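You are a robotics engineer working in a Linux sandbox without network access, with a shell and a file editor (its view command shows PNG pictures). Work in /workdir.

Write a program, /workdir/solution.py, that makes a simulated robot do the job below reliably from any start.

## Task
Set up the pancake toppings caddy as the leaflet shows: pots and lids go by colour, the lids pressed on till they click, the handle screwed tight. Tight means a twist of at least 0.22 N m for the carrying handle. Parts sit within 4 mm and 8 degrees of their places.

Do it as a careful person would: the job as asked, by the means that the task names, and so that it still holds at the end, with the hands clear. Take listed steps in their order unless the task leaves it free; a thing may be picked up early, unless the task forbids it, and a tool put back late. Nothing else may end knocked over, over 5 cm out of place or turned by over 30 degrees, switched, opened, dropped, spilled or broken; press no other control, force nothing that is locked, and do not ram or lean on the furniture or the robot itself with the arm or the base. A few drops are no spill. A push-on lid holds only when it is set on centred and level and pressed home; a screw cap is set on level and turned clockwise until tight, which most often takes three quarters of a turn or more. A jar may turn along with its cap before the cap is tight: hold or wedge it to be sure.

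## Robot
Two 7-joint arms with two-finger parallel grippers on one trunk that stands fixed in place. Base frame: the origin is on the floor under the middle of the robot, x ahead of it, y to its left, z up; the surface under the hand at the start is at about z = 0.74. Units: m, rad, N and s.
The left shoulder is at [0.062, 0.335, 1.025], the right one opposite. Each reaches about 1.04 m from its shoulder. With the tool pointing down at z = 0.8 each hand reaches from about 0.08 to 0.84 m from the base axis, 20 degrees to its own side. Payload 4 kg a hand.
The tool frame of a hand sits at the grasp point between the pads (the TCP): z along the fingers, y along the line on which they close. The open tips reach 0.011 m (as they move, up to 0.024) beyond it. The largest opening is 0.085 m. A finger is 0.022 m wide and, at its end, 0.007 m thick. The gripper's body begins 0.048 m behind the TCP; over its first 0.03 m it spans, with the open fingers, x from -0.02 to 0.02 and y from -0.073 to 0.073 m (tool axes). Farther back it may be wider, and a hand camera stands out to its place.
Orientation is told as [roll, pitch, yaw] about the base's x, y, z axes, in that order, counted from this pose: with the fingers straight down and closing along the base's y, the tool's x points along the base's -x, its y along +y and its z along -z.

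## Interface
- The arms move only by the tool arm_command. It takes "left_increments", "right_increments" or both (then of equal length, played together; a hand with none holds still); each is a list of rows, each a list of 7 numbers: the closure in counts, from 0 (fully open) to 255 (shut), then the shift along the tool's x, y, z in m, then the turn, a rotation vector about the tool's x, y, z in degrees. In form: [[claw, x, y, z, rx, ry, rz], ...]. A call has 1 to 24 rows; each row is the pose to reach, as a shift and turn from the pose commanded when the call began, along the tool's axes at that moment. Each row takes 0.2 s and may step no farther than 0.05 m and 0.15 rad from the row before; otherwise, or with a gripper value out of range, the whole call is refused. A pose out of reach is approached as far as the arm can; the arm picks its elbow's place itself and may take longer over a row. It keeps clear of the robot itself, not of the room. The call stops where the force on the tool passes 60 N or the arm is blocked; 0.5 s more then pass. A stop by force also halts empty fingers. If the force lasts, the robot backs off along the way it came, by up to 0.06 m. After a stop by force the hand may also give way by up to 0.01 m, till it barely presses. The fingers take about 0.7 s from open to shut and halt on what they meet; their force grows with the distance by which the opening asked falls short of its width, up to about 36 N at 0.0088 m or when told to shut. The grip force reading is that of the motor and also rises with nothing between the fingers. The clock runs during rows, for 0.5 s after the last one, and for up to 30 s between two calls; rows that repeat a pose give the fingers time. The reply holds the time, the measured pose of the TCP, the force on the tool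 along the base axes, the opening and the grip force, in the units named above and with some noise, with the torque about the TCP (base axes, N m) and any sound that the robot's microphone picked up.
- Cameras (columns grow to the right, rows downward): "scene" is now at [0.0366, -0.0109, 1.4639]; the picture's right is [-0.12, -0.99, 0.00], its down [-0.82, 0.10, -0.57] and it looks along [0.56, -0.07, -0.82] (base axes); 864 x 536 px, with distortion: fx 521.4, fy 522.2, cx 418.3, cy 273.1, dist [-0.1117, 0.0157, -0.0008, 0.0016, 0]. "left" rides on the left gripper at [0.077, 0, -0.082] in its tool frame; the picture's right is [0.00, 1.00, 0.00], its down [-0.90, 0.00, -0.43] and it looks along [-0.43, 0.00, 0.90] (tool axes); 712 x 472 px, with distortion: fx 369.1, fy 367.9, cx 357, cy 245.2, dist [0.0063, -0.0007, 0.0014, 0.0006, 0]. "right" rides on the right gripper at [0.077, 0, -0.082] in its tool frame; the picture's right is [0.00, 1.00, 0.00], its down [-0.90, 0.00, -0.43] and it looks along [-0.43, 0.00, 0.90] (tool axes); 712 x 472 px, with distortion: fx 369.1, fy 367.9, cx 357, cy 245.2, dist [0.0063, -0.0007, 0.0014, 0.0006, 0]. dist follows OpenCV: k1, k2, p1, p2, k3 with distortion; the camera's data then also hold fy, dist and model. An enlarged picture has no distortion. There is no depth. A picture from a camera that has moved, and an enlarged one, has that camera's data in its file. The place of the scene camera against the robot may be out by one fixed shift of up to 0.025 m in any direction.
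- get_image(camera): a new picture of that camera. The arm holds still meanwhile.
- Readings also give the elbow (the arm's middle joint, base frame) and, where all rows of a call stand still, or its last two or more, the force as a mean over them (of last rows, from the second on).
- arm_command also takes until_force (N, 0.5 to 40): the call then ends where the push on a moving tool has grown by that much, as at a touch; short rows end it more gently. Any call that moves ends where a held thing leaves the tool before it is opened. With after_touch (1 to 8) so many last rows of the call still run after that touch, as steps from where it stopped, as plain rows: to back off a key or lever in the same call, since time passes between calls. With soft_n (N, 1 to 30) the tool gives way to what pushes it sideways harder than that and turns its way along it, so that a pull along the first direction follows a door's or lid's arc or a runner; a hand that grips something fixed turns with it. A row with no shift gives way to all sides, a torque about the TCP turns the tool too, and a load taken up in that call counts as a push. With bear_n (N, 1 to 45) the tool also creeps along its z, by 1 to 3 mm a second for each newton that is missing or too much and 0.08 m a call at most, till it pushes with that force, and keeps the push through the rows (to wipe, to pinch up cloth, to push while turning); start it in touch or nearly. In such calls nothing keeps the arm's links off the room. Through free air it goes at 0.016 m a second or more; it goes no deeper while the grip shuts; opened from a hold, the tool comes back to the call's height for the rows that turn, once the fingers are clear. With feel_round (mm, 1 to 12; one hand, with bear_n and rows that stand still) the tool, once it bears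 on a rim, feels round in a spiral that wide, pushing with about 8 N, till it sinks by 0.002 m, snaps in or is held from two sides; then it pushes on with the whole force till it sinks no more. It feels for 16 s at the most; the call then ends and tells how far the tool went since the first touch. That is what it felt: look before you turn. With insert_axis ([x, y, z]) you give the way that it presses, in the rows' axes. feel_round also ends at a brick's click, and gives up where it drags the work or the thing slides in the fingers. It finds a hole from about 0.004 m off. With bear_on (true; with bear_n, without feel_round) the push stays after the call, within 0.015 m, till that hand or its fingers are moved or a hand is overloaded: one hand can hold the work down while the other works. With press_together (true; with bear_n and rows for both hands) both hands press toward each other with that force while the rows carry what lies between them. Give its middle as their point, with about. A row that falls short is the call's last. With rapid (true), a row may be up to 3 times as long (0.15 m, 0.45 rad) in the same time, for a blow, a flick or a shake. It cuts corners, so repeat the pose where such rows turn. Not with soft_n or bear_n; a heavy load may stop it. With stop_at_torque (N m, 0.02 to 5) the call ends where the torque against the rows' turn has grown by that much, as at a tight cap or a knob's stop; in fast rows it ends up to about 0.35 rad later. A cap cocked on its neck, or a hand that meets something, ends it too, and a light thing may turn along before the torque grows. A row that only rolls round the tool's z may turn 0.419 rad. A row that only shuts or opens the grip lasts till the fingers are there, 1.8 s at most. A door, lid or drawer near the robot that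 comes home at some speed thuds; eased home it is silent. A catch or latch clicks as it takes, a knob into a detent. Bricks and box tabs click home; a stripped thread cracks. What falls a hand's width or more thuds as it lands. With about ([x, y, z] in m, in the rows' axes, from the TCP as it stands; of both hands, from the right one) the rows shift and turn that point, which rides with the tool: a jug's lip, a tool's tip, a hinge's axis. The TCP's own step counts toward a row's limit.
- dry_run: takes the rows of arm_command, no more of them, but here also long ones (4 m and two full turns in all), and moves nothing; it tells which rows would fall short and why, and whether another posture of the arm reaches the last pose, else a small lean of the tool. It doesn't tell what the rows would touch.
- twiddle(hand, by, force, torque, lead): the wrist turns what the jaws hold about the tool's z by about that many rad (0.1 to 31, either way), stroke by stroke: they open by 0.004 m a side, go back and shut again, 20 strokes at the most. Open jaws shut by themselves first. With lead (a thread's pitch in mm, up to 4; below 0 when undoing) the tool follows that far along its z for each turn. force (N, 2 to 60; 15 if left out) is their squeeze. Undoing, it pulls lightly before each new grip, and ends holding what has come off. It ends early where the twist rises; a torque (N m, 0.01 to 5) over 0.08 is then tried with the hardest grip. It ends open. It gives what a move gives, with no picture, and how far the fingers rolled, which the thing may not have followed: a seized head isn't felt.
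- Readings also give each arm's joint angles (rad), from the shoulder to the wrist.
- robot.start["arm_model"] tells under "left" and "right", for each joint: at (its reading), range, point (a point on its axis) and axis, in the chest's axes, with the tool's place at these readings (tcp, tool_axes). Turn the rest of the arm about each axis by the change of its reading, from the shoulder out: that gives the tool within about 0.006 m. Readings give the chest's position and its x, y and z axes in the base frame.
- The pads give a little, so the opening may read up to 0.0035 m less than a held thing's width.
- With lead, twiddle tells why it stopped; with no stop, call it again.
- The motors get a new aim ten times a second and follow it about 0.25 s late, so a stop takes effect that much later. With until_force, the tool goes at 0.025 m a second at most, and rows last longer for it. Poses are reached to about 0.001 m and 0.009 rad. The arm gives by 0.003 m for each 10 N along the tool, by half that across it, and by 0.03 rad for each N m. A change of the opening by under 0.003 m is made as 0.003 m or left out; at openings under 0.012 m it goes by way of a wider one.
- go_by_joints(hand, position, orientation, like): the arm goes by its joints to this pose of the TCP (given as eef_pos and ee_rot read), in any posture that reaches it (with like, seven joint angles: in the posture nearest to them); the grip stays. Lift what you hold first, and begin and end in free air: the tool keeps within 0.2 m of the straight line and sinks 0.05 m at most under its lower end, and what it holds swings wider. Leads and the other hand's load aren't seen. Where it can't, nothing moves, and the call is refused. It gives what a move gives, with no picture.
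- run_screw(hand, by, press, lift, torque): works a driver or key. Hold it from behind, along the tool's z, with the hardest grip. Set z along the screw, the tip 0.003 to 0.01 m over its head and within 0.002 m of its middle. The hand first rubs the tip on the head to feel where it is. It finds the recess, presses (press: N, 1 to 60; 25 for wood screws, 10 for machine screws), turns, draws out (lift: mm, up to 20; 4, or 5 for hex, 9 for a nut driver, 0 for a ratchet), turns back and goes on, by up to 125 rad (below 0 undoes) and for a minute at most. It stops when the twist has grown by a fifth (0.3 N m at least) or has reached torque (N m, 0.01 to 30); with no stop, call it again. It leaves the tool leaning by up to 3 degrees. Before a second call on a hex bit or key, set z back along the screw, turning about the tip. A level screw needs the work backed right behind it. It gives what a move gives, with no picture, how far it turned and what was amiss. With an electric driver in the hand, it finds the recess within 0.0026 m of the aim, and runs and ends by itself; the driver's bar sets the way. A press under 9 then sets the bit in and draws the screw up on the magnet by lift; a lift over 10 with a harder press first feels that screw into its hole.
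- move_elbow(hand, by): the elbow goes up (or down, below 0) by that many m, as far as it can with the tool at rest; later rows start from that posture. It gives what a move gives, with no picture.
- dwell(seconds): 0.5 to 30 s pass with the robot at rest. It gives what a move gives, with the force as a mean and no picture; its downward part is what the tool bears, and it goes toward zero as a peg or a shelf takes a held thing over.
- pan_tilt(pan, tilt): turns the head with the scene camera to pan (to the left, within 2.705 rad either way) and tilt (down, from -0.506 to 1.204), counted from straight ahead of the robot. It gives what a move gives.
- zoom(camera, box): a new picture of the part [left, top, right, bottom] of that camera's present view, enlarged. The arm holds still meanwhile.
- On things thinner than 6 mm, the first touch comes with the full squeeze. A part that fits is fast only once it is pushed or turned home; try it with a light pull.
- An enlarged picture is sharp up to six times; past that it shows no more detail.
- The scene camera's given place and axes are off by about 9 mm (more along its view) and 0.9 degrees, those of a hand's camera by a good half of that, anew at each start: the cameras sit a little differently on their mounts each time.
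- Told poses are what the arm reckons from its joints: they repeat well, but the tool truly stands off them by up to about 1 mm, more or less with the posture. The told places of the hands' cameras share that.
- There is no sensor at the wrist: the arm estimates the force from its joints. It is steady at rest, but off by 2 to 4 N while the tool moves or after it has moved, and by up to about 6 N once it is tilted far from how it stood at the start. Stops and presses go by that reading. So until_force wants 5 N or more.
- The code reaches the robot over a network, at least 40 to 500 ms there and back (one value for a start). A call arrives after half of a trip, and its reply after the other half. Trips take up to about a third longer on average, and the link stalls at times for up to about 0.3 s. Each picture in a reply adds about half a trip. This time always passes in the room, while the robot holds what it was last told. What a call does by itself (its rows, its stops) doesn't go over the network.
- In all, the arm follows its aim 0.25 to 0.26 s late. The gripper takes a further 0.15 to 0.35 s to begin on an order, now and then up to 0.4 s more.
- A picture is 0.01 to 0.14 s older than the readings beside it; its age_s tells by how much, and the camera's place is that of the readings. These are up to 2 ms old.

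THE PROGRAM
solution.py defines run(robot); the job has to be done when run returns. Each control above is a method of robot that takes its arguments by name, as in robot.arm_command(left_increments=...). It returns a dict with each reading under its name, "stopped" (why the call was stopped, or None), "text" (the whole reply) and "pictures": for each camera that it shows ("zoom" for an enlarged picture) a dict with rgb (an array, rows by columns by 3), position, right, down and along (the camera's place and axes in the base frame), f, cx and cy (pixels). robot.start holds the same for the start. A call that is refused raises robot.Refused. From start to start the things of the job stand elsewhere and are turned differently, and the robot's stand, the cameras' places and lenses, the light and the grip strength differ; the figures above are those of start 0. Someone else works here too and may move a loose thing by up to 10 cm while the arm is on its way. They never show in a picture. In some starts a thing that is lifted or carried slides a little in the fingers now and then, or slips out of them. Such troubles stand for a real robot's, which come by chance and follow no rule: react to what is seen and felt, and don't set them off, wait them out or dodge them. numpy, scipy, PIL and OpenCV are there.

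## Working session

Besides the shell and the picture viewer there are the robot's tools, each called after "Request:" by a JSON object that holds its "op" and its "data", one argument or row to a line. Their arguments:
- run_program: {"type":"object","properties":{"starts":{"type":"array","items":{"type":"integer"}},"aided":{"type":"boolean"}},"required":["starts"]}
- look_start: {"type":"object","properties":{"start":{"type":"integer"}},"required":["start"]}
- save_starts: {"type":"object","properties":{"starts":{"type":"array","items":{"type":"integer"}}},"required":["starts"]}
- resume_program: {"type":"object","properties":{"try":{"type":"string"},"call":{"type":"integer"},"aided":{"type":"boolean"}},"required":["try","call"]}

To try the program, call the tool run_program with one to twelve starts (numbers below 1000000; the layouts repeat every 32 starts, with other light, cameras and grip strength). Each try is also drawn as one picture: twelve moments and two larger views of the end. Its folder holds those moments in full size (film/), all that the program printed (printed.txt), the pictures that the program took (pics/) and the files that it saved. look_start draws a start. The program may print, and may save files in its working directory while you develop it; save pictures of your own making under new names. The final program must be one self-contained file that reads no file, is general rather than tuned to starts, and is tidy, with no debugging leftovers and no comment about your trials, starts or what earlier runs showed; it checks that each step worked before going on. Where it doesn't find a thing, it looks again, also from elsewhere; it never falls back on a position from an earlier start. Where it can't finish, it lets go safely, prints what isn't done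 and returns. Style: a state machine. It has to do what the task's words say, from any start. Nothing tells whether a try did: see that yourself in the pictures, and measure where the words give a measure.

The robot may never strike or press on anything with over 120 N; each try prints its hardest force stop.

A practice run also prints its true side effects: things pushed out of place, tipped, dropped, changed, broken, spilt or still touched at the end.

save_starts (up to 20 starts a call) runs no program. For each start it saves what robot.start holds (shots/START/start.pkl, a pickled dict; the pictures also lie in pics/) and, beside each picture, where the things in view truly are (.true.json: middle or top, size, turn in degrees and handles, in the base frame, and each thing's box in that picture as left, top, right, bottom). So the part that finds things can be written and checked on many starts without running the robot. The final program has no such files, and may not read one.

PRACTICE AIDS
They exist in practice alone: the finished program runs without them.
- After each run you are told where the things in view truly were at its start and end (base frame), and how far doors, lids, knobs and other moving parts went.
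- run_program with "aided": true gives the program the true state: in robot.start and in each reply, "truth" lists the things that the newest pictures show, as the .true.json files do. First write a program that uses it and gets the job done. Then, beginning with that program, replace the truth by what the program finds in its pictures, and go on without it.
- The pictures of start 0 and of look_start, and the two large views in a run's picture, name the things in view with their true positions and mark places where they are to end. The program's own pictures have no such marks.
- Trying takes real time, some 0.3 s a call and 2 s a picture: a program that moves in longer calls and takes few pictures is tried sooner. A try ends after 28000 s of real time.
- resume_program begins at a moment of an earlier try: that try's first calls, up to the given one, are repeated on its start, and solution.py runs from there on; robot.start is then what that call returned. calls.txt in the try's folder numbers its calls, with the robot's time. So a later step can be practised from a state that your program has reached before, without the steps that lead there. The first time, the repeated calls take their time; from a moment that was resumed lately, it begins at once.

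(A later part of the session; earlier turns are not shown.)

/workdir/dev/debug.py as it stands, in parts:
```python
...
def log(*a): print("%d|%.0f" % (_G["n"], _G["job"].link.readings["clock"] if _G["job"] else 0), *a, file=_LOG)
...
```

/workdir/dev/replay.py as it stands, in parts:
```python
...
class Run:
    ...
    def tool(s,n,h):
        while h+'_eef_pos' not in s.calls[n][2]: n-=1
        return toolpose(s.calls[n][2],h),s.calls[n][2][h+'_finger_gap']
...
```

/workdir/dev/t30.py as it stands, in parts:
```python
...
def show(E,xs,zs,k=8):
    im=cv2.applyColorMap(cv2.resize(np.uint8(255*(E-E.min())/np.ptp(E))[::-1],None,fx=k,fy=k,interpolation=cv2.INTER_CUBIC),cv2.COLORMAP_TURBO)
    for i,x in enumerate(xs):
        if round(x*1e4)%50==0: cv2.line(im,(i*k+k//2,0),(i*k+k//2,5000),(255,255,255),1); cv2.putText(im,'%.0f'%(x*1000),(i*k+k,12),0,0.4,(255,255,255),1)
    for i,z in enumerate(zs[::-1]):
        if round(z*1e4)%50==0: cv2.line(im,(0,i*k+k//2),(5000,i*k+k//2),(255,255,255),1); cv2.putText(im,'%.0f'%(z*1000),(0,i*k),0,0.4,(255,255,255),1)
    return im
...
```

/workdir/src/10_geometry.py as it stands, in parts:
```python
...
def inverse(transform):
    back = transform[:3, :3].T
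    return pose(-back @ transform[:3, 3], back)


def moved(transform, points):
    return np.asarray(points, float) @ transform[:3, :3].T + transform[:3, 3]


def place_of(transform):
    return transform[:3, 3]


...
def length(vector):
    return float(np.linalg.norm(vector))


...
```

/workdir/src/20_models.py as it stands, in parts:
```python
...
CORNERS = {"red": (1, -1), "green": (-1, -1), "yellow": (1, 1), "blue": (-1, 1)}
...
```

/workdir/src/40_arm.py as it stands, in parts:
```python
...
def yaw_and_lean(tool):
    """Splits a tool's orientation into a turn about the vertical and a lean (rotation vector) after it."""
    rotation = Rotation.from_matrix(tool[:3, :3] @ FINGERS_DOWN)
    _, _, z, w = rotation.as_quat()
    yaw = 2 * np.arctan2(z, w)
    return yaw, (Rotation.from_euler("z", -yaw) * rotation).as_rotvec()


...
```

```bash
cd /workdir && cat > dev/show.sh <<'E'
#!/bin/bash
# show.sh run from to [grep -v pattern]
awk -F'|' -v a=$2 -v b=$3 '$1+0>=a && $1+0<=b' /workdir/runs/$1/log.txt | grep -vE "${4:-CHOOSE|GRASP|INSERT|STOP touch|cpu}" | sed -E 's/^([0-9]+)\|[0-9]+ +/\1 /; s/fit conf/c/' | cut -c1-150
E
chmod +x dev/show.sh; dev/show.sh 014_start6 45 330 "CHOOSE|GRASP|INSERT|STOP touch|cpu|cand|hold T|fit conf.*1\.00" | head -150
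```

```text
51 c ice pack 0.99/151 (-0.5 -0.2 0.0)0.1d T(-0.2 -0.4 -0.1)-0.6d
53 inhand 0.75/126 (0.9 0.0 -1.8)1.6d
54 CARRY ice pack held (-0.2 0.0 0.1)0.0d gap 54.0
56 inhand 0.80/126 (-0.2 0.0 -0.0)0.3d
56 c cooler 0.82/391 (0.5 0.2 0.0)0.1d T(0.1 0.1 0.0)-0.1d
64 lean sank 0.2 h 0.1
64 RELEASE ice pack at (-0.5 -0.1 0.1)0.2d F[ 0.7 -0.1  1.7]
67 c cooler 0.86/630 (-1.5 0.3 -0.0)0.1d T(-1.4 0.4 0.0)-0.0d
67 fit rele ice pack 0.99/200 (0.3 -0.1 -0.0)0.4d T(-0.5 0.5 0.0)-0.5d
73 c cooler 0.79/1556 (0.6 -1.0 -0.0)0.2d T(-0.8 -0.6 -0.0)0.2d
73 APPROACH ice pack right cost 3.6 w54 yaw -90 lean 15 final True from (735.5 -80.7 748.5) to (600.6 -26.6 754.0)
75 c ice pack 0.96/186 (-1.1 -0.3 -0.0)0.3d T(-0.6 -1.0 -0.0)0.1d
82 c ice pack 0.98/163 (-0.4 1.3 -0.0)0.1d T(-1.0 0.3 -0.0)0.0d
82 c ice pack 0.90/350 (0.3 -0.1 -0.0)0.0d T(-0.7 0.2 -0.0)0.0d
84 inhand 1.00/136 (-0.5 -0.0 1.2)0.8d
85 CARRY ice pack held (0.4 0.0 0.5)0.0d gap 54.0
87 inhand 0.99/137 (-0.1 -0.0 0.0)0.0d
87 c cooler 0.85/288 (0.5 0.3 -0.0)0.1d T(-0.2 -0.2 -0.0)0.1d
95 lean sank 0.1 h 0.4
95 RELEASE ice pack at (-0.5 0.3 0.4)0.4d F[-0.4 -0.2  1.2]
98 c cooler 0.90/443 (-0.6 -0.2 -0.0)0.2d T(-0.8 -0.4 -0.0)-0.1d
98 fit rele ice pack 0.85/186 (-0.3 0.3 0.0)0.3d T(-0.6 -0.3 -0.0)0.2d
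104 c cooler 0.78/1190 (0.5 0.1 0.0)0.0d T(-0.3 -0.3 -0.0)-0.0d
104 APPROACH deck left cost 0.1 w28 yaw -132 lean 0 final True from (486.8 249.9 754.2) to (551.7 -34.3 784.5)
106 c deck 0.97/493 (0.2 -0.1 -0.0)0.1d T(0.0 -0.3 -0.3)-0.1d
113 c deck 0.99/463 (0.1 -0.7 -0.0)0.0d T(0.1 -0.9 -0.3)-0.2d
113 c deck 0.97/952 (-0.0 0.2 -0.0)0.0d T(0.1 -0.7 -0.3)-0.1d
115 inhand 1.00/469 (-0.1 0.0 -0.2)0.3d
116 CARRY deck held (-0.4 0.0 -0.3)0.0d gap 29.2
118 inhand 1.00/469 (-0.0 0.0 -0.1)0.1d
119 fit meas cooler 0.53/298 (-3.7 -0.5 0.0)0.0d T(-3.9 -0.7 -0.0)-0.0d
127 lean sank 0.0 h -2.0
127 RELEASE deck at (1.2 -1.3 -2.0)0.1d F[ 1.2 -4.  -2. ]
130 fit rele deck 1.00/480 (-1.0 0.8 -0.0)0.4d T(-0.3 0.5 -0.5)0.3d
131 APPROACH handle right cost 9.1 w36 yaw -138 lean 27 final False from (662.4 249.1 754.9) to (360.0 -160.0 740.0)
137 c handle 0.64/205 (-0.8 0.2 -0.7)3.1d 
139 c handle 0.53/91 (-0.4 0.3 -0.4)0.7d 
146 c handle 0.54/149 (1.1 -0.8 0.9)2.0d 
146 c handle 0.51/239 (-0.0 -0.0 -0.0)1.4d 
148 inhand 0.43/120 (-1.5 0.0 1.6)1.3d
149 CARRY handle held (1.7 0.0 -1.7)0.0d gap 35.5
152 inhand 0.93/122 (0.2 0.0 -0.3)0.3d
152 hold 
160 lean sank 0.1 h -0.2
160 RELEASE handle at (0.7 -0.4 -0.2)0.2d F[ 0.9  0.1 -4.1]
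163 APPROACH handle left cost 0.0 w36 yaw 120 lean 0 final True from (360.0 -160.0 772.0) to (550.7 -33.5 813.5)
167 c handle 0.81/64 (1.6 0.5 -0.0)4.3d 
174 c handle 0.86/110 (-0.1 -0.0 -0.0)2.1d 
174 c handle 0.84/174 (0.1 -0.0 -0.0)3.4d 
176 inhand 0.82/79 (-1.4 0.0 0.9)0.6d
177 CARRY handle held (0.2 0.0 -0.4)0.0d gap 35.5
179 inhand 0.95/81 (0.2 0.0 0.1)0.5d
179 hold 
187 lean sank 0.0 h 4.5
187 SCREW handle at (1.1 -0.4 4.5)0.3d F[ 0.9 -2.6  1.9]
188 twiddle 15.708 6 None [0.5518, -0.0339, 0.8847] [0.19, -0.09, 0.08]
189 twiddle 3.264 4 the twist at the wrist rose to the torque asked for [0.5518, -0.034, 0.8859] [0.23, -0.11, 0.07]
189 RELEASE handle 
192 APPROACH red pot right cost 0.2 w52 yaw -148 lean 0 final True from (625.0 -294.5 766.0) to (606.9 -64.1 771.0)
199 c red pot 0.82/126 (0.4 -0.5 0.0)5.3d T(-1.2 -0.9 0.0)
199 c red pot 0.89/210 (-0.1 0.1 0.0)0.6d T(-1.3 -0.9 0.0)
201 inhand 0.86/110 (-0.0 0.0 0.5)2.1d
202 CARRY red pot held (-0.2 0.0 0.6)0.0d gap 52.2
204 inhand 0.89/110 (2.3 0.0 -1.3)1.2d
204 SLID (2.3 0.0 -1.3)1.2d
204 c deck 0.83/297 (-0.6 -0.9 -0.0)0.2d T(-0.3 -1.6 -0.5)0.2d
206 inhand 0.87/111 (0.7 0.0 -0.5)0.2d
206 c deck 0.77/316 (-0.1 0.2 -0.0)0.0d T(-0.4 -1.4 -0.5)0.2d
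214 lean sank 0.2 h 1.1
214 RELEASE red pot at (0.8 -0.1 1.1)0.5d F[2.2 1.3 0.8]
217 APPROACH yellow pot right cost 0.2 w52 yaw -175 lean 0 final True from (633.5 -221.2 766.0) to (593.7 12.1 771.0)
219 c yellow pot 0.88/84 (0.3 0.6 0.0)0.6d T(-1.2 -0.6 0.0)
226 c yellow pot 0.65/125 (0.1 -0.1 0.0)4.9d T(-1.2 -0.7 0.0)
226 c yellow pot 0.74/209 (-0.1 -0.0 0.0)2.1d T(-1.2 -0.7 0.0)
228 inhand 0.69/104 (-0.2 0.0 0.4)1.6d
229 CARRY yellow pot held (0.2 0.0 0.5)0.0d gap 51.4
231 inhand 0.75/103 (-1.0 0.0 0.8)0.5d
231 c deck 0.89/236 (0.6 0.0 -0.0)0.3d T(0.2 -1.4 -0.5)0.5d
239 lean sank 0.1 h -0.4
239 RELEASE yellow pot at (-0.4 0.3 -0.4)0.5d F[-0.8  0.9  1.2]
242 APPROACH green pot right cost 0.3 w52 yaw -172 lean 0 final True from (723.0 -203.6 766.0) to (508.3 -81.1 771.0)
244 c green pot 0.94/84 (0.0 0.8 0.0)2.3d T(-1.0 -0.8 0.0)
248 c green pot 0.75/126 (0.4 -0.0 0.0)3.5d T(-0.6 -0.8 0.0)
248 c green pot 0.84/210 (-0.2 -0.0 0.0)0.7d T(-0.7 -0.8 0.0)
250 inhand 0.83/108 (-1.2 0.0 0.6)1.8d
251 CARRY green pot held (0.0 0.0 0.1)0.0d gap 52.2
253 inhand 0.80/108 (-0.1 0.0 0.1)0.0d
261 lean sank 0.0 h 0.0
261 RELEASE green pot at (0.5 0.6 0.0)0.2d F[ 0.4 -0.7 -0.2]
264 APPROACH blue pot right cost 0.5 w52 yaw 178 lean 0 final True from (741.1 -290.8 766.0) to (495.1 -4.1 771.0)
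269 c blue pot 0.73/126 (0.8 0.6 -0.0)0.6d T(-0.7 -0.6 -0.0)
269 c blue pot 0.80/210 (-0.3 -0.3 -0.0)0.2d T(-1.0 -0.9 -0.0)
271 inhand 0.67/111 (-0.1 -0.0 0.3)0.3d
272 CARRY blue pot held (0.5 0.0 0.5)0.0d gap 52.2
274 inhand 0.75/112 (-0.2 0.0 -0.3)0.5d
274 c deck 0.97/182 (-0.1 0.0 -0.0)0.3d T(-0.3 -1.3 -0.5)0.2d
282 lean sank 0.1 h 0.2
282 RELEASE blue pot at (0.1 0.5 0.2)0.2d F[-0.6 -0.4  1.2]
285 APPROACH yellow lid right cost 1.0 w19 yaw -171 lean 0 final True from (436.2 -291.1 752.0) to (593.8 12.2 816.0)
287 c yellow lid 0.99/86 (1.5 0.1 -0.0)2.5d T(-1.3 0.1 0.0)
294 c yellow lid 0.98/165 (-0.1 -0.0 0.0)0.7d T(-0.8 0.1 0.0)
296 inhand 1.00/78 (0.5 0.0 -0.7)0.0d
297 CARRY yellow lid held (-0.4 0.0 0.1)0.0d gap 20.0
299 inhand 0.66/73 (-0.8 -0.0 7.0)3.2d
299 SLID (-0.7 -0.0 7.0)3.2d
299 c deck 0.89/211 (0.0 0.2 -0.0)0.2d T(-0.3 -1.1 -0.5)0.4d
301 inhand 0.51/77 (1.3 -0.0 -7.5)1.9d
301 c deck 0.81/216 (-0.0 -0.1 -0.0)0.2d T(-0.4 -1.2 -0.5)0.6d
309 lean sank 0.2 h -5.7
309 PRESS yellow lid at (0.1 -0.2 -5.7)0.2d F[-1.2 -1.2  1. ]
313 arm_command   snap 
314 lean sank 2.0 h -7.6
314 RELEASE yellow lid at (0.4 -0.3 -7.6)0.1d F[-0.7 -1.4  1.9]
317 APPROACH green lid right cost 1.0 w19 yaw 162 lean 0 final True from (549.0 -435.7 752.0) to (507.8 -81.0 816.0)
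319 c green lid 0.99/85 (1.4 0.6 0.0)1.1d T(-1.6 -0.1 0.0)
324 c green lid 0.98/166 (-0.2 -0.1 0.0)1.3d T(-1.0 -0.1 0.0)
326 inhand 0.97/79 (0.6 0.0 -1.0)0.5d
327 CARRY green lid held (0.6 0.0 0.0)0.0d gap 20.0
329 inhand 0.58/79 (0.2 0.0 0.4)1.8d
329 c deck 0.96/209 (-0.3 0.3 -0.0)0.1d T(-0.6 -1.0 -0.5)0.5d
```

```bash
cd /workdir && dev/show.sh 014_start10 45 420 "CHOOSE|GRASP|INSERT|STOP touch|cpu|cand|fit conf|fit rel" | grep -v "hold $" | head -100
```

```text
54 inhand 1.00/119 (0.1 -0.0 -1.0)0.6d
55 CARRY ice pack held (0.1 0.0 -0.0)0.0d gap 54.0
57 inhand 1.00/119 (0.0 -0.0 0.1)0.1d
57 hold T(-0.5 0.1 0.2)0.0d
65 lean sank 0.2 h 0.2
65 RELEASE ice pack at (0.3 -0.3 0.2)0.3d F[0.1 0.6 3.6]
73 APPROACH ice pack left cost 2.8 w54 yaw 94 lean 15 final True from (744.6 18.9 748.5) to (586.2 56.0 754.0)
85 inhand 0.95/131 (0.4 -0.0 -0.9)1.1d
86 CARRY ice pack held (-1.0 0.0 -0.8)0.0d gap 54.0
88 inhand 0.95/130 (0.4 -0.0 -0.0)0.5d
88 hold T(-0.4 0.6 0.0)-0.6d
96 lean sank 0.1 h 0.7
96 RELEASE ice pack at (-0.8 -0.2 0.7)0.4d F[0.2 0.3 1.6]
104 APPROACH deck left cost 0.1 w28 yaw -141 lean 0 final True from (425.1 379.9 754.3) to (536.4 60.2 784.5)
115 inhand 1.00/458 (-0.1 -0.0 0.1)0.2d
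116 CARRY deck held (-0.4 0.0 -0.4)0.0d gap 28.9
118 inhand 0.96/448 (0.2 0.0 0.2)6.5d
118 SLID (0.2 0.0 0.2)6.5d
118 hold T(0.2 0.1 0.9)-0.0d
119 fit meas cooler 0.60/267 (-2.9 0.1 -0.0)0.1d T(-3.5 0.3 0.0)0.2d
127 lean sank 0.0 h 0.1
127 RELEASE deck at (1.1 -0.6 0.1)0.4d F[0.3 2.1 1. ]
131 APPROACH handle left cost 14.0 w36 yaw 141 lean 6 final False from (699.0 280.0 755.6) to (388.0 280.0 751.1)
147 inhand 0.78/92 (-0.9 0.0 0.3)0.4d
148 CARRY handle held (-0.3 0.0 -0.5)0.0d gap 35.5
150 inhand 0.98/93 (0.4 0.0 -0.2)0.1d
158 lean sank 0.0 h 0.4
158 RELEASE handle at (0.4 0.7 0.4)0.4d F[0.8 1.2 3.4]
161 APPROACH handle left cost 8.9 w36 yaw -180 lean 27 final False from (419.7 280.0 755.3) to (660.0 -360.0 740.0)
176 inhand 0.84/77 (-0.0 0.0 0.3)0.1d
177 CARRY handle held (0.3 0.0 -1.1)0.0d gap 35.5
180 inhand 0.87/76 (1.1 -0.0 1.4)1.6d
180 SLID (1.1 -0.0 1.4)1.6d
188 lean sank 0.0 h 1.1
188 RELEASE handle at (0.3 0.2 1.1)0.3d F[-0.1 -0.1  0.5]
191 APPROACH handle right cost 0.0 w36 yaw -180 lean 0 final True from (660.0 -360.0 772.0) to (537.1 59.9 813.5)
204 inhand 0.97/80 (-1.1 0.0 1.1)0.1d
205 CARRY handle held (0.1 0.0 0.4)0.0d gap 35.5
207 inhand 0.97/79 (0.0 0.0 -0.1)0.0d
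215 lean sank 0.0 h 4.2
215 SCREW handle at (-0.6 0.4 4.2)0.4d F[-1.5  1.4  2. ]
216 twiddle 15.708 6 None [0.5368, 0.0601, 0.8852] [-0.1, 0.16, 0.07]
217 twiddle 3.159 4 the twist at the wrist rose to the torque asked for [0.5364, 0.0598, 0.8857] [-0.02, -0.31, -0.05]
217 RELEASE handle 
220 APPROACH yellow pot left cost 0.2 w52 yaw 132 lean 0 final True from (555.9 -118.5 766.0) to (590.8 94.6 771.0)
233 inhand 0.70/115 (-0.4 0.0 -0.2)1.0d
234 CARRY yellow pot held (0.9 0.0 0.6)0.0d gap 51.7
236 inhand 0.69/120 (8.8 -0.0 -5.5)4.3d
236 SLID (8.8 -0.0 -5.5)4.3d
236 hold T(8.0 -1.1 5.0)
238 inhand 0.48/106 (-6.8 -0.0 4.3)3.2d
238 hold T(6.2 -0.7 8.4)
246 lean sank 0.2 h 30.0
247 arm_command     [0.0016, -0.006, -0.0026] chest
250 lean sank 0.9 h 26.3
251 arm_command STOP stopped in row 2 (left hand): it sank and bears again, or is held from two sides; the commanded pose is now the measured one   [0
254 lean sank 0.1 h 8.5
255 arm_command     [-0.0026, 0.0027, -0.0014] ches
255 TROUBLE it stopped 7 mm above its place
255 RECOVER yellow pot 
256 CARRY yellow pot held (-0.0 0.0 -0.0)0.0d gap 51.7
258 inhand 0.76/121 (-4.1 -0.0 1.1)3.8d
258 SLID (-4.1 -0.0 1.2)3.8d
258 hold T(2.7 0.2 7.6)
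260 inhand 0.73/121 (-0.8 -0.0 0.5)0.5d
260 hold T(4.4 -0.8 6.8)
268 lean sank 0.0 h 28.1
269 arm_command STOP stopped in row 2 (left hand): it sank and bears again, or is held from two sides; the commanded pose is now the measured one   [0
272 lean sank 0.2 h 5.8
272 RELEASE yellow pot at (7.2 -0.6 5.8)3.1d F[ 0.1 -0.2  3.1]
275 APPROACH red pot right cost 0.2 w52 yaw -167 lean 0 final True from (684.7 -182.9 766.0) to (576.4 13.6 771.0)
287 inhand 0.85/113 (1.0 0.0 -0.6)2.6d
288 CARRY red pot held (-0.7 0.0 0.4)0.0d gap 51.7
290 inhand 0.90/111 (0.6 0.0 -0.2)1.1d
290 hold T(-0.3 0.5 0.1)
298 lean sank 0.1 h -0.1
298 RELEASE red pot at (-0.0 0.3 -0.1)0.2d F[-0.5  0.   0.1]
301 APPROACH green pot right cost 0.2 w52 yaw -152 lean 0 final True from (685.3 -97.3 766.0) to (477.1 25.7 771.0)
312 inhand 0.80/113 (1.0 0.0 -0.3)2.6d
313 CARRY green pot held (-0.3 0.0 0.3)0.0d gap 51.7
315 inhand 0.73/108 (-1.0 0.0 1.0)0.6d
315 SLID (-1.0 0.0 1.0)0.6d
315 hold T(-0.9 -0.6 -0.9)
317 inhand 0.88/105 (-4.7 -0.0 3.2)2.3d
317 SLID (-4.7 -0.0 3.2)2.3d
317 hold T(-4.9 -4.0 -3.3)
319 inhand 0.89/105 (-3.7 0.0 2.4)2.0d
319 SLID (-3.8 0.0 2.3)2.0d
319 hold T(-6.4 -5.8 -5.9)
327 lean sank 0.0 h 18.6
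328 arm_command     [-0.0001, 0.0021, 0.0001] chest
331 lean sank -0.1 h 18.9
332 arm_command     [-0.0016, -0.0079, -0.0013] che
335 lean sank 0.4 h 17.1
336 arm_command STOP stopped in row 2 (right hand): it sank and bears again, or is held from two sides; the commanded pose is now the measured one   [
336 TROUBLE it stopped -6 mm above its place
336 RECOVER green pot 
337 CARRY green pot held (-0.0 0.0 -0.0)0.0d gap 51.7
339 inhand 0.82/103 (-1.3 0.0 0.6)0.1d
339 hold T(-6.4 -5.4 -4.5)
```

```bash
cd /workdir && cat > dev/slides.py <<'E'
exec(open('/workdir/dev/replay.py').read())
TN={"deck": "caddy deck", "ice pack": "ice pack", "spoon": "topping spoon", "red pot": "cranberry pot","green pot": "chives pot", "yellow pot": "apple sauce pot", "blue pot": "sour cream pot",'handle':'carrying handle', **{c + " lid": c + " pot lid" for c in CORNERS}}
for name in sys.argv[1:]:
    R=Run(name); L=R.log.split('\n'); h=None; ev=[]
    for l in L:
        m=re.match(r'(\d+)\|\d+ APPROACH (.*) (left|right) cost',l)
        if m: h=m[3]
        m=re.match(r'(\d+)\|\d+ (CARRY|RELEASE|TROUBLE|INSERT) (.*?)( held| at |$)',l)
        if m: ev.append((int(m[1]),m[2],m[3].strip(),h))
    for (a,k,part,h),(b,*_) in zip(ev,ev[1:]):
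        if k!='CARRY': continue
        rows=[]; first=None
        for n in range(a-2,b+2):
            r=R.calls[n][2]
            if not r or not r.get('pictures'): continue
            t,g=R.tool(n,h); ts=[x for x in r.get('truth',[]) if x['name']==TN[part]]
            if not ts: continue
            x=min(ts,key=lambda x:length(np.array(x['centre'])-place_of(t)))
            v=np.r_[moved(inverse(t),x['centre'])*1000,x['yaw']-np.degrees(yaw_and_lean(t)[0]),(x['foot_top_z'][1]-x['foot_top_z'][0])*1000]
            if first is None: first=v
            d=v-first; d[3]=(d[3]+180)%360-180
            if np.abs(d).max()>1.6: rows.append('%d:%s'%(n,np.round(d,1)))
        if rows: print(name,part,a,*rows[:2])
print(x)
E
python3 dev/slides.py 014_start1 014_start6 014_start10 014_start4 012_start6
```

```text
014_start1 deck 117 119:[ 0.4 -0.6  0.1  0.   2. ]
014_start1 handle 177 179:[ -0.3   0.4  -1.8 -36.7   5. ]
014_start1 yellow pot 224 228:[ 0.2  0.1  0.5 -0.2  4. ] 230:[-0.   0.1  0.6 -0.2  7. ]
014_start1 red pot 257 261:[-0.1 -0.6  0.2 -0.8  4. ]
014_start1 spoon 505 508:[-0.1 -2.  -0.3  0.1 -1. ]
014_start1 spoon 510 513:[-0.2  1.7  0.5 -0.2  1. ] 514:[-0.2  1.7  0.5 -0.2  0. ]
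014_start6 yellow lid 297 301:[-0.9 -0.5 -0.8  0.3  5. ]
014_start10 deck 116 118:[-0.3  0.4  1.3  6.1  1. ] 119:[-0.3  0.4  1.3  6.1  1. ]
014_start10 handle 177 180:[ 0.   0.5  1.2 39.7 17. ]
014_start10 yellow pot 234 238:[ 0.6 -0.6  0.4  0.2  6. ]
014_start10 yellow pot 256 260:[-0.4 -0.6  0.   0.1 -3. ]
014_start10 green pot 313 319:[ 0.3 -0.3 -0.1  0.3  2. ]
014_start10 green pot 357 361:[-0.3  0.5 -0.2 -0.5 -7. ]
014_start4 ice pack 84 86:[-0.4  0.1  3.6  0.1  9. ]
014_start4 handle 148 151:[-0.7 -0.3 -0.5  4.8 15. ] 153:[-0.4  0.5 -0.9  5.1 17. ]
014_start4 blue pot 316 321:[0.2 0.3 1.4 0.4 2. ]
014_start4 green lid 399 401:[ 0.  -0.   7.7 -0.3  1. ]
012_start6 yellow pot 234 238:[-0.1 -0.1 -0.2 -0.4  2. ]
{'name': 'yellow pot lid', 'centre': [0.593, 0.014, 0.849], 'size': [0.06, 0.06, 0.024], 'yaw': 20.0, 'tilt': 0, 'foot_top_z': [0.837, 0.862]}
```

```bash
cd /workdir && ls && ls src dev runs && wc -l src/*.py && cat dev/build.sh && cat src/00_head.py src/10_geometry.py src/20_models.py
```

```text
dev
pics
runs
shots
solution.py
src
start0
dev:
base.py
build.sh
cal.py
colors.py
coolers.pkl
debug.py
exp1.py
exp2.py
exp3.py
gather.py
handles.pkl
lib.py
mont.py
mounts.pkl
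mounts2.pkl
mounts3.pkl
replay.py
show.sh
slides.py
t1.py
t10.py
t11.py
t12.py
t13.py
t14.py
t15.py
t16.py
t17.py
t18.py
t19.py
t2.py
t20.py
t21.py
t22.py
t23.py
t24.py
t25.py
t26.py
t27.py
t28.py
t29.py
t3.py
t30.py
t31.py
t32.py
t33.py
t4.py
t5.py
t6.py
t7.py
t8.py
t9.py

runs:
002_start1
003_start0
004_start0
005_start1
005_start2
005_start3
005_start4
005_start5
005_start6
005_start7
005_start8
006_start0
006_start10
006_start11
006_start12
006_start13
006_start14
006_start15
006_start9
007_start0
008_start2
009_start6
010_start6
011_start6
012_start1
012_start6
013_start1
013_start10
013_start14
013_start15
013_start3
013_start4
013_start5
013_start9
014_start1
014_start10
014_start4
014_start6

src:
00_head.py
10_geometry.py
20_models.py
30_vision.py
40_arm.py
50_things.py
60_planning.py
70_job.py
   18 src/00_head.py
  155 src/10_geometry.py
  134 src/20_models.py
  350 src/30_vision.py
  213 src/40_arm.py
  288 src/50_things.py
  134 src/60_planning.py
  381 src/70_job.py
 1673 total
#!/bin/bash
# build.sh [extra files...]  -> solution.py
cd /workdir; cat src/*.py "$@" > solution.py; python3 -c "import ast;ast.parse(open('/workdir/solution.py').read())"
"""Sets up the pancake toppings caddy in the leaflet's order.

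Two ice packs go into the cooler, the deck goes on top and the handle is screwed onto the post;
then come the pots and their lids, by colour, and last the four spoons. `Job` is the state machine.
"""

import contextlib
import copy
import enum
import functools
import itertools
from collections import Counter, namedtuple

import cv2
import numpy as np
from scipy.spatial import ConvexHull
from scipy.spatial.transform import Rotation

# --------------------------------------------------------------------------------------
# Geometry: a pose is a 4 x 4 matrix in metres; bodies are convex.
# --------------------------------------------------------------------------------------

TABLE = 0.74
FINGERS_DOWN = np.diag([-1.0, 1.0, -1.0])


def pose(position=(0, 0, 0), rotation=None):
    result = np.eye(4)
    result[:3, 3] = position
    if rotation is not None:
        result[:3, :3] = rotation
    return result


def shift(x=0.0, y=0.0, z=0.0):
    return pose((x, y, z))


def turn(axis, angle):
    i, j = {"x": (1, 2), "y": (2, 0), "z": (0, 1)}[axis]
    result = np.eye(4)
    result[[i, j, j, i], [i, j, i, j]] = np.cos(angle), np.cos(angle), np.sin(angle), -np.sin(angle)
    return result


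def level(position, yaw=0.0):
    return pose(position) @ turn("z", yaw)


def from_step(step):
    return pose(step[:3], Rotation.from_rotvec(step[3:]).as_matrix())


def to_step(transform):
    return np.r_[transform[:3, 3], Rotation.from_matrix(transform[:3, :3]).as_rotvec()]


def inverse(transform):
    back = transform[:3, :3].T
    return pose(-back @ transform[:3, 3], back)


def moved(transform, points):
    return np.asarray(points, float) @ transform[:3, :3].T + transform[:3, 3]


def place_of(transform):
    return transform[:3, 3]


def tilt_of(transform):
    return np.arccos(np.clip(transform[2, 2], -1, 1))


def bearing(vector):
    return np.arctan2(vector[1], vector[0])


def wrapped(angle):
    return (angle + np.pi) % (2 * np.pi) - np.pi


def length(vector):
    return float(np.linalg.norm(vector))


def apart(first, second):
    return length(place_of(first) - place_of(second))


def turns(degrees):
    """Turns about z, so many degrees apart."""
    return [turn("z", angle) for angle in np.radians(np.arange(0, 360, degrees))]


def disc(radius, z, x=0.0, y=0.0):
    angles = np.linspace(0, 2 * np.pi, 48, endpoint=False)
    return np.c_[x + radius * np.cos(angles), y + radius * np.sin(angles), np.full(len(angles), z)]


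def lathe(profile, x=0.0, y=0.0):
    """A body of revolution from (radius, height) pairs."""
    return np.vstack([disc(radius, z, x, y) for radius, z in profile])


def block(low, high):
    return np.array(list(itertools.product(*zip(low, high))), float)


def panel(half_x, half_y, z):
    return block((-half_x, -half_y, z), (half_x, half_y, z))[::2]


def rounded_block(half_x, half_y, height, radius):
    directions = np.array([(np.cos(a) * np.cos(b), np.sin(a) * np.cos(b), np.sin(b))
                           for a in np.radians(np.arange(7.5, 360, 15))
                           for b in np.radians(np.arange(-82.5, 90, 15))])
    core = np.array([half_x, half_y, height / 2]) - radius
    return np.sign(directions) * core + radius * directions + (0, 0, height / 2)


class Solid:
    """A convex body, for clearance and for lines of sight."""

    def __init__(self, points, planes=None):
        if planes is None:
            hull = ConvexHull(points)
            points, planes = points[hull.vertices], np.unique(hull.equations.round(4), axis=0)
        self.points, self.planes = points, planes
        self.low, self.high = points.min(0), points.max(0)

    def at(self, where):
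        return Solid(moved(where, self.points), self.planes @ inverse(where))

    def distance(self, points, horizon):
        """How near the points come, if that is less than the horizon."""
        reach = max(horizon, 0)
        near = points[np.all((points > self.low - reach) & (points < self.high + reach), axis=1)]
        return (near @ self.planes[:, :3].T + self.planes[:, 3]).max(1).min(initial=horizon)

    def hides(self, eye, points, margin=0.002):
        """Which points lie behind the body, grown by the margin, as seen from the eye."""
        rays = points - eye
        spans = np.linalg.norm(rays, axis=1)
        beside = np.linalg.norm(np.cross(rays, (self.low + self.high) / 2 - eye), axis=1) / spans
        hidden = beside < length(self.high - self.low) / 2 + margin
        slopes = rays[hidden] @ self.planes[:, :3].T + 1e-12
        crossings = (margin - self.planes @ np.r_[eye, 1]) / slopes
        enter, leave = np.where(slopes < 0, crossings, 0).max(1), np.where(slopes > 0, crossings, 9).min(1)
        hidden[hidden] = enter < np.minimum(leave, 1 - 3 * margin / spans[hidden])
        return hidden

    def skin(self, spacing):
        """Points spread over the surface."""
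        clouds = [self.points]
        for a, b, c in self.points[ConvexHull(self.points).simplices]:
            count = int(max(length(a - b), length(b - c), length(c - a)) / spacing * 1.5) + 1
            i, j = np.tril_indices(count + 1)
            clouds.append(a + np.outer(count - i, b - a) / count + np.outer(j, c - a) / count)
        cloud = np.vstack(clouds)
        return cloud[np.unique(np.round(cloud / spacing), axis=0, return_index=True)[1]]


def clearance(points, solids, horizon):
    """How near the points come to the solids or the table, up to the horizon."""
    low, high = points.min(0) - horizon, points.max(0) + horizon
    least = min(horizon, 3 * (points[:, 2].min() - TABLE))
    for solid in solids:
        if (solid.high > low).all() and (solid.low < high).all():
            least = solid.distance(points, least)
    return least


# --------------------------------------------------------------------------------------
# Models. Each has its origin in the middle of its foot, with z up.
# --------------------------------------------------------------------------------------

# A convex body whose outline shows in `colour`; it `hides` the outlines that fall within it.
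# An "opening" is an edge of any colour, and a "line" is such an edge seen through the opening.
Outline = namedtuple("Outline", "points colour hides", defaults=(True,))
LINES = ("opening", "line")


class Model:
    """`alike` lists the turns that leave the thing as it is.

    Its solid `bodies`, and the `patches` of colour by which it is searched for, default to its outlines.
    """

    def __init__(self, outlines, alike=(np.eye(4),), bodies=None, patches=None):
        self.outlines, self.alike = outlines, alike
        self.patches = patches or [outline for outline in outlines if outline.colour not in LINES]
        self.colour = outlines[0].colour
        self.round = len(alike) > 2
        self.solids = [Solid(body) for body in bodies or [outline.points for outline in outlines]]
        self.points = np.vstack([solid.points for solid in self.solids])
        self.middle = (self.points.min(0) + self.points.max(0)) / 2
        self.radius = np.linalg.norm(self.points - self.middle, axis=1).max()

    def skin(self):
        return np.vstack([solid.skin(0.008) for solid in self.solids])

    def at(self, where):
        return [solid.at(where) for solid in self.solids]


CORNERS = {"red": (1, -1), "green": (-1, -1), "yellow": (1, 1), "blue": (-1, 1)}
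HOLES = {colour: (0.050 * x, 0.039 * y) for colour, (x, y) in CORNERS.items()}
SOCKETS = {colour: (0.095 * x, 0.039 * y) for colour, (x, y) in CORNERS.items()}
BAYS = (0.05, -0.05)
RACK_HOLES = [shift(x, 0, 0.008) for x in (0.075, 0.025, -0.025, -0.075)]

COOLER = Model(
    [Outline(rounded_block(0.115, 0.086, 0.0515, 0.005), "marble", False),
     Outline(panel(0.1065, 0.078, 0.050), "opening", False),
     Outline(disc(0.011, 0.0505), "line", False), Outline(disc(0.003, 0.086), "line", False)]
    + [Outline(panel(0.0293 + ridge, 0.0672 + ridge, 0.0185) + (x, 0, 0), "line", False)
       for x in BAYS for ridge in (0, 0.0021)], turns(180),
    [block((x, -0.086, 0), (x + 0.010, 0.086, 0.052)) for x in (-0.115, 0.105)]
    + [block((-0.115, y, 0), (0.115, y + 0.010, 0.052)) for y in (-0.086, 0.076)]
    + [block((-0.115, -0.086, 0), (0.115, 0.086, 0.010)),
       lathe([(0.011, 0), (0.011, 0.044)]), lathe([(0.004, 0.044), (0.004, 0.086)])])
ICE_PACK = Model([Outline(rounded_block(0.0267, 0.0646, 0.016, 0.003) + (0, 0, 0.001), "ice")], turns(180),
                 [block((-0.027, -0.065, 0), (0.027, 0.065, 0.017))])
DECK_PLATE = block((-0.115, -0.086, 0.005), (0.115, 0.086, 0.013))
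DECK_STUBS = [lathe([(0.014, 0.013), (0.014, 0.029)])] + [
    lathe([(0.0105, 0.013), (0.0105, 0.025)], x, y) for x, y in SOCKETS.values()]
DECK = Model(
    [Outline(DECK_PLATE, "wood", False)]
    + [Outline(disc(0.0325, 0.013, x, y), colour, False) for colour, (x, y) in HOLES.items()]
    + [Outline(stub, None) for stub in DECK_STUBS],
    bodies=[DECK_PLATE, block((-0.104, -0.075, 0), (0.104, 0.075, 0.005))] + DECK_STUBS)
HANDLE = Model([Outline(lathe(profile), "black") for profile in (
    [(0.008, 0.041), (0.018, 0.047), (0.018, 0.061), (0.0172, 0.0632), (0.015, 0.064)],
    [(0.008, 0.024), (0.008, 0.041)],
    [(0.011, 0), (0.011, 0.016), (0.008, 0.024)])], turns(15))
POT_BODY = lathe([(0.026, 0), (0.026, 0.052)])
POTS = {colour: Model([Outline(disc(0.0259, 0.0515), colour, False)], turns(15), [POT_BODY],
                      [Outline(POT_BODY, colour, False)] + [Outline(disc(0.022, 0.049), "cream")] * (colour == "blue"))
        for colour in CORNERS}
LIDS = {colour: Model([Outline(lathe([(0.0287, 0), (0.0287, 0.010)]), colour),
                       Outline(lathe([(0.0095, 0.010), (0.0090, 0.024)]), colour)], turns(15))
        for colour in CORNERS}
SPOON = Model([Outline(lathe([(0.0055, 0), (0.0055, 0.080)]), "black"),
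               Outline(lathe([(0.003, 0.080), (0.012, 0.097), (0.012, 0.113), (0.005, 0.123)]) * (1, 0.35, 1), None)])
RACK = Model([Outline(block((-0.097, -0.024, 0), (0.100, 0.024, 0.030)), "wood"),
              Outline(block((0.100, -0.024, 0), (0.150, 0.024, 0.008)), "wood"),
              Outline(lathe([(0.0035, 0.008), (0.0035, 0.020)], 0.128), None)])


def on_leaflet(points):
    """From (rightward, upward) on the leaflet's leaning board to its model's frame."""
    across, upward = np.array(points, float).T[:2]
    return np.c_[upward * np.sin(0.52), -across, upward * np.cos(0.52)]


LEAFLET_BOARD = on_leaflet(block((-0.212, 0), (0.212, 0.305)))
LEAFLET = Model(
    [Outline(on_leaflet(block((0.054, 0.013), (0.146, 0.082))), "wood", False),
     Outline(on_leaflet([(0.032, 0.250), (0.088, 0.233), (0.070, 0.201), (0.010, 0.223)]), "wood", False),
     Outline(on_leaflet([(-0.068, 0.248), (-0.048, 0.243), (-0.067, 0.217), (-0.083, 0.222)]), "ice", False)]
    + [Outline(on_leaflet(disc(0.013, 0, 0.100 + 0.020 * x, 0.0475 + 0.0155 * y)), colour, False)
       for colour, (x, y) in CORNERS.items()],
    bodies=[np.vstack([LEAFLET_BOARD, LEAFLET_BOARD * (1.3, 1, 0)])])

# The wall, and the end of the table where other work stands.
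SURROUNDINGS = [Solid(block((0.98, -1.0, TABLE), (1.2, 1.0, 1.6))), Solid(block((0.3, 0.62, TABLE), (1.0, 1.0, 0.95)))]

FULL_OPENING = 0.085
FINGER_HALF_WIDTH = 0.011
HAND_CAMERA = np.array([0.077, 0.0, -0.082])
WRIST = np.array([0.0, 0.0, -0.309])
HAND_BODY = [Solid(body) for body in (
    block((-0.016, -0.022, -0.095), (0.016, 0.022, -0.047)),
    lathe([(0.038, -0.092), (0.040, -0.160), (0.047, -0.200), (0.047, -0.360)]),
    block((-0.056, -0.022, -0.123), (-0.030, 0.022, -0.078)),
    block((0.060, -0.016, -0.120), (0.098, 0.016, -0.079)),
    block((0.035, -0.047, -0.182), (0.079, 0.047, -0.124)))]

Hand = namedtuple("Hand", "fingers solids skin")


def finger_reach(opening):
    """How far the finger tips stand beyond the tool point; they swing on a link."""
    return np.sqrt(0.0575 ** 2 - (opening / 2 - 0.0055) ** 2) - 0.033


@functools.cache
def hand_model(opening_mm):
    """The gripper and the wrist in the tool frame: the fingers' model, all solids, and points over their surface."""
    half, tip = opening_mm / 2000, finger_reach(opening_mm / 1000)
    linkage = [(0.0135, half, tip - 0.038), (0.0135, half + 0.014, tip - 0.036), (0.0135, half + 0.032, tip - 0.044),
               (0.0135, 0.064 + 0.2 * half, -0.062 - 0.65 * half), (0.0195, 0.006, -0.085),
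               (0.0195, half + 0.002, tip - 0.058)]
    pad = block((-FINGER_HALF_WIDTH, half, tip - 0.038), (FINGER_HALF_WIDTH, half + 0.0075, tip))
    pad_outline = block((-FINGER_HALF_WIDTH, half + 0.0002, tip - 0.038), (0.0085, half + 0.0085, tip - 0.0005))
    backing = [block((-0.009, half + 0.0075, tip - 0.038), (0.009, half + 0.0135, tip - 0.006)),
               np.array([(side * x, y, z) for x, y, z in linkage for side in (-1, 1)])]
    mirrors = ((1, 1, 1), (1, -1, 1))
    fingers = Model([Outline(body * mirror, "black" if body is pad_outline else None)
                     for mirror in mirrors for body in [pad_outline] + backing],
                    bodies=[body * mirror for mirror in mirrors for body in [pad] + backing])
    skin = [solid.skin(0.006) for solid in fingers.solids] + [solid.skin(0.012) for solid in HAND_BODY]
    return Hand(fingers, fingers.solids + HAND_BODY, np.vstack(skin))
```

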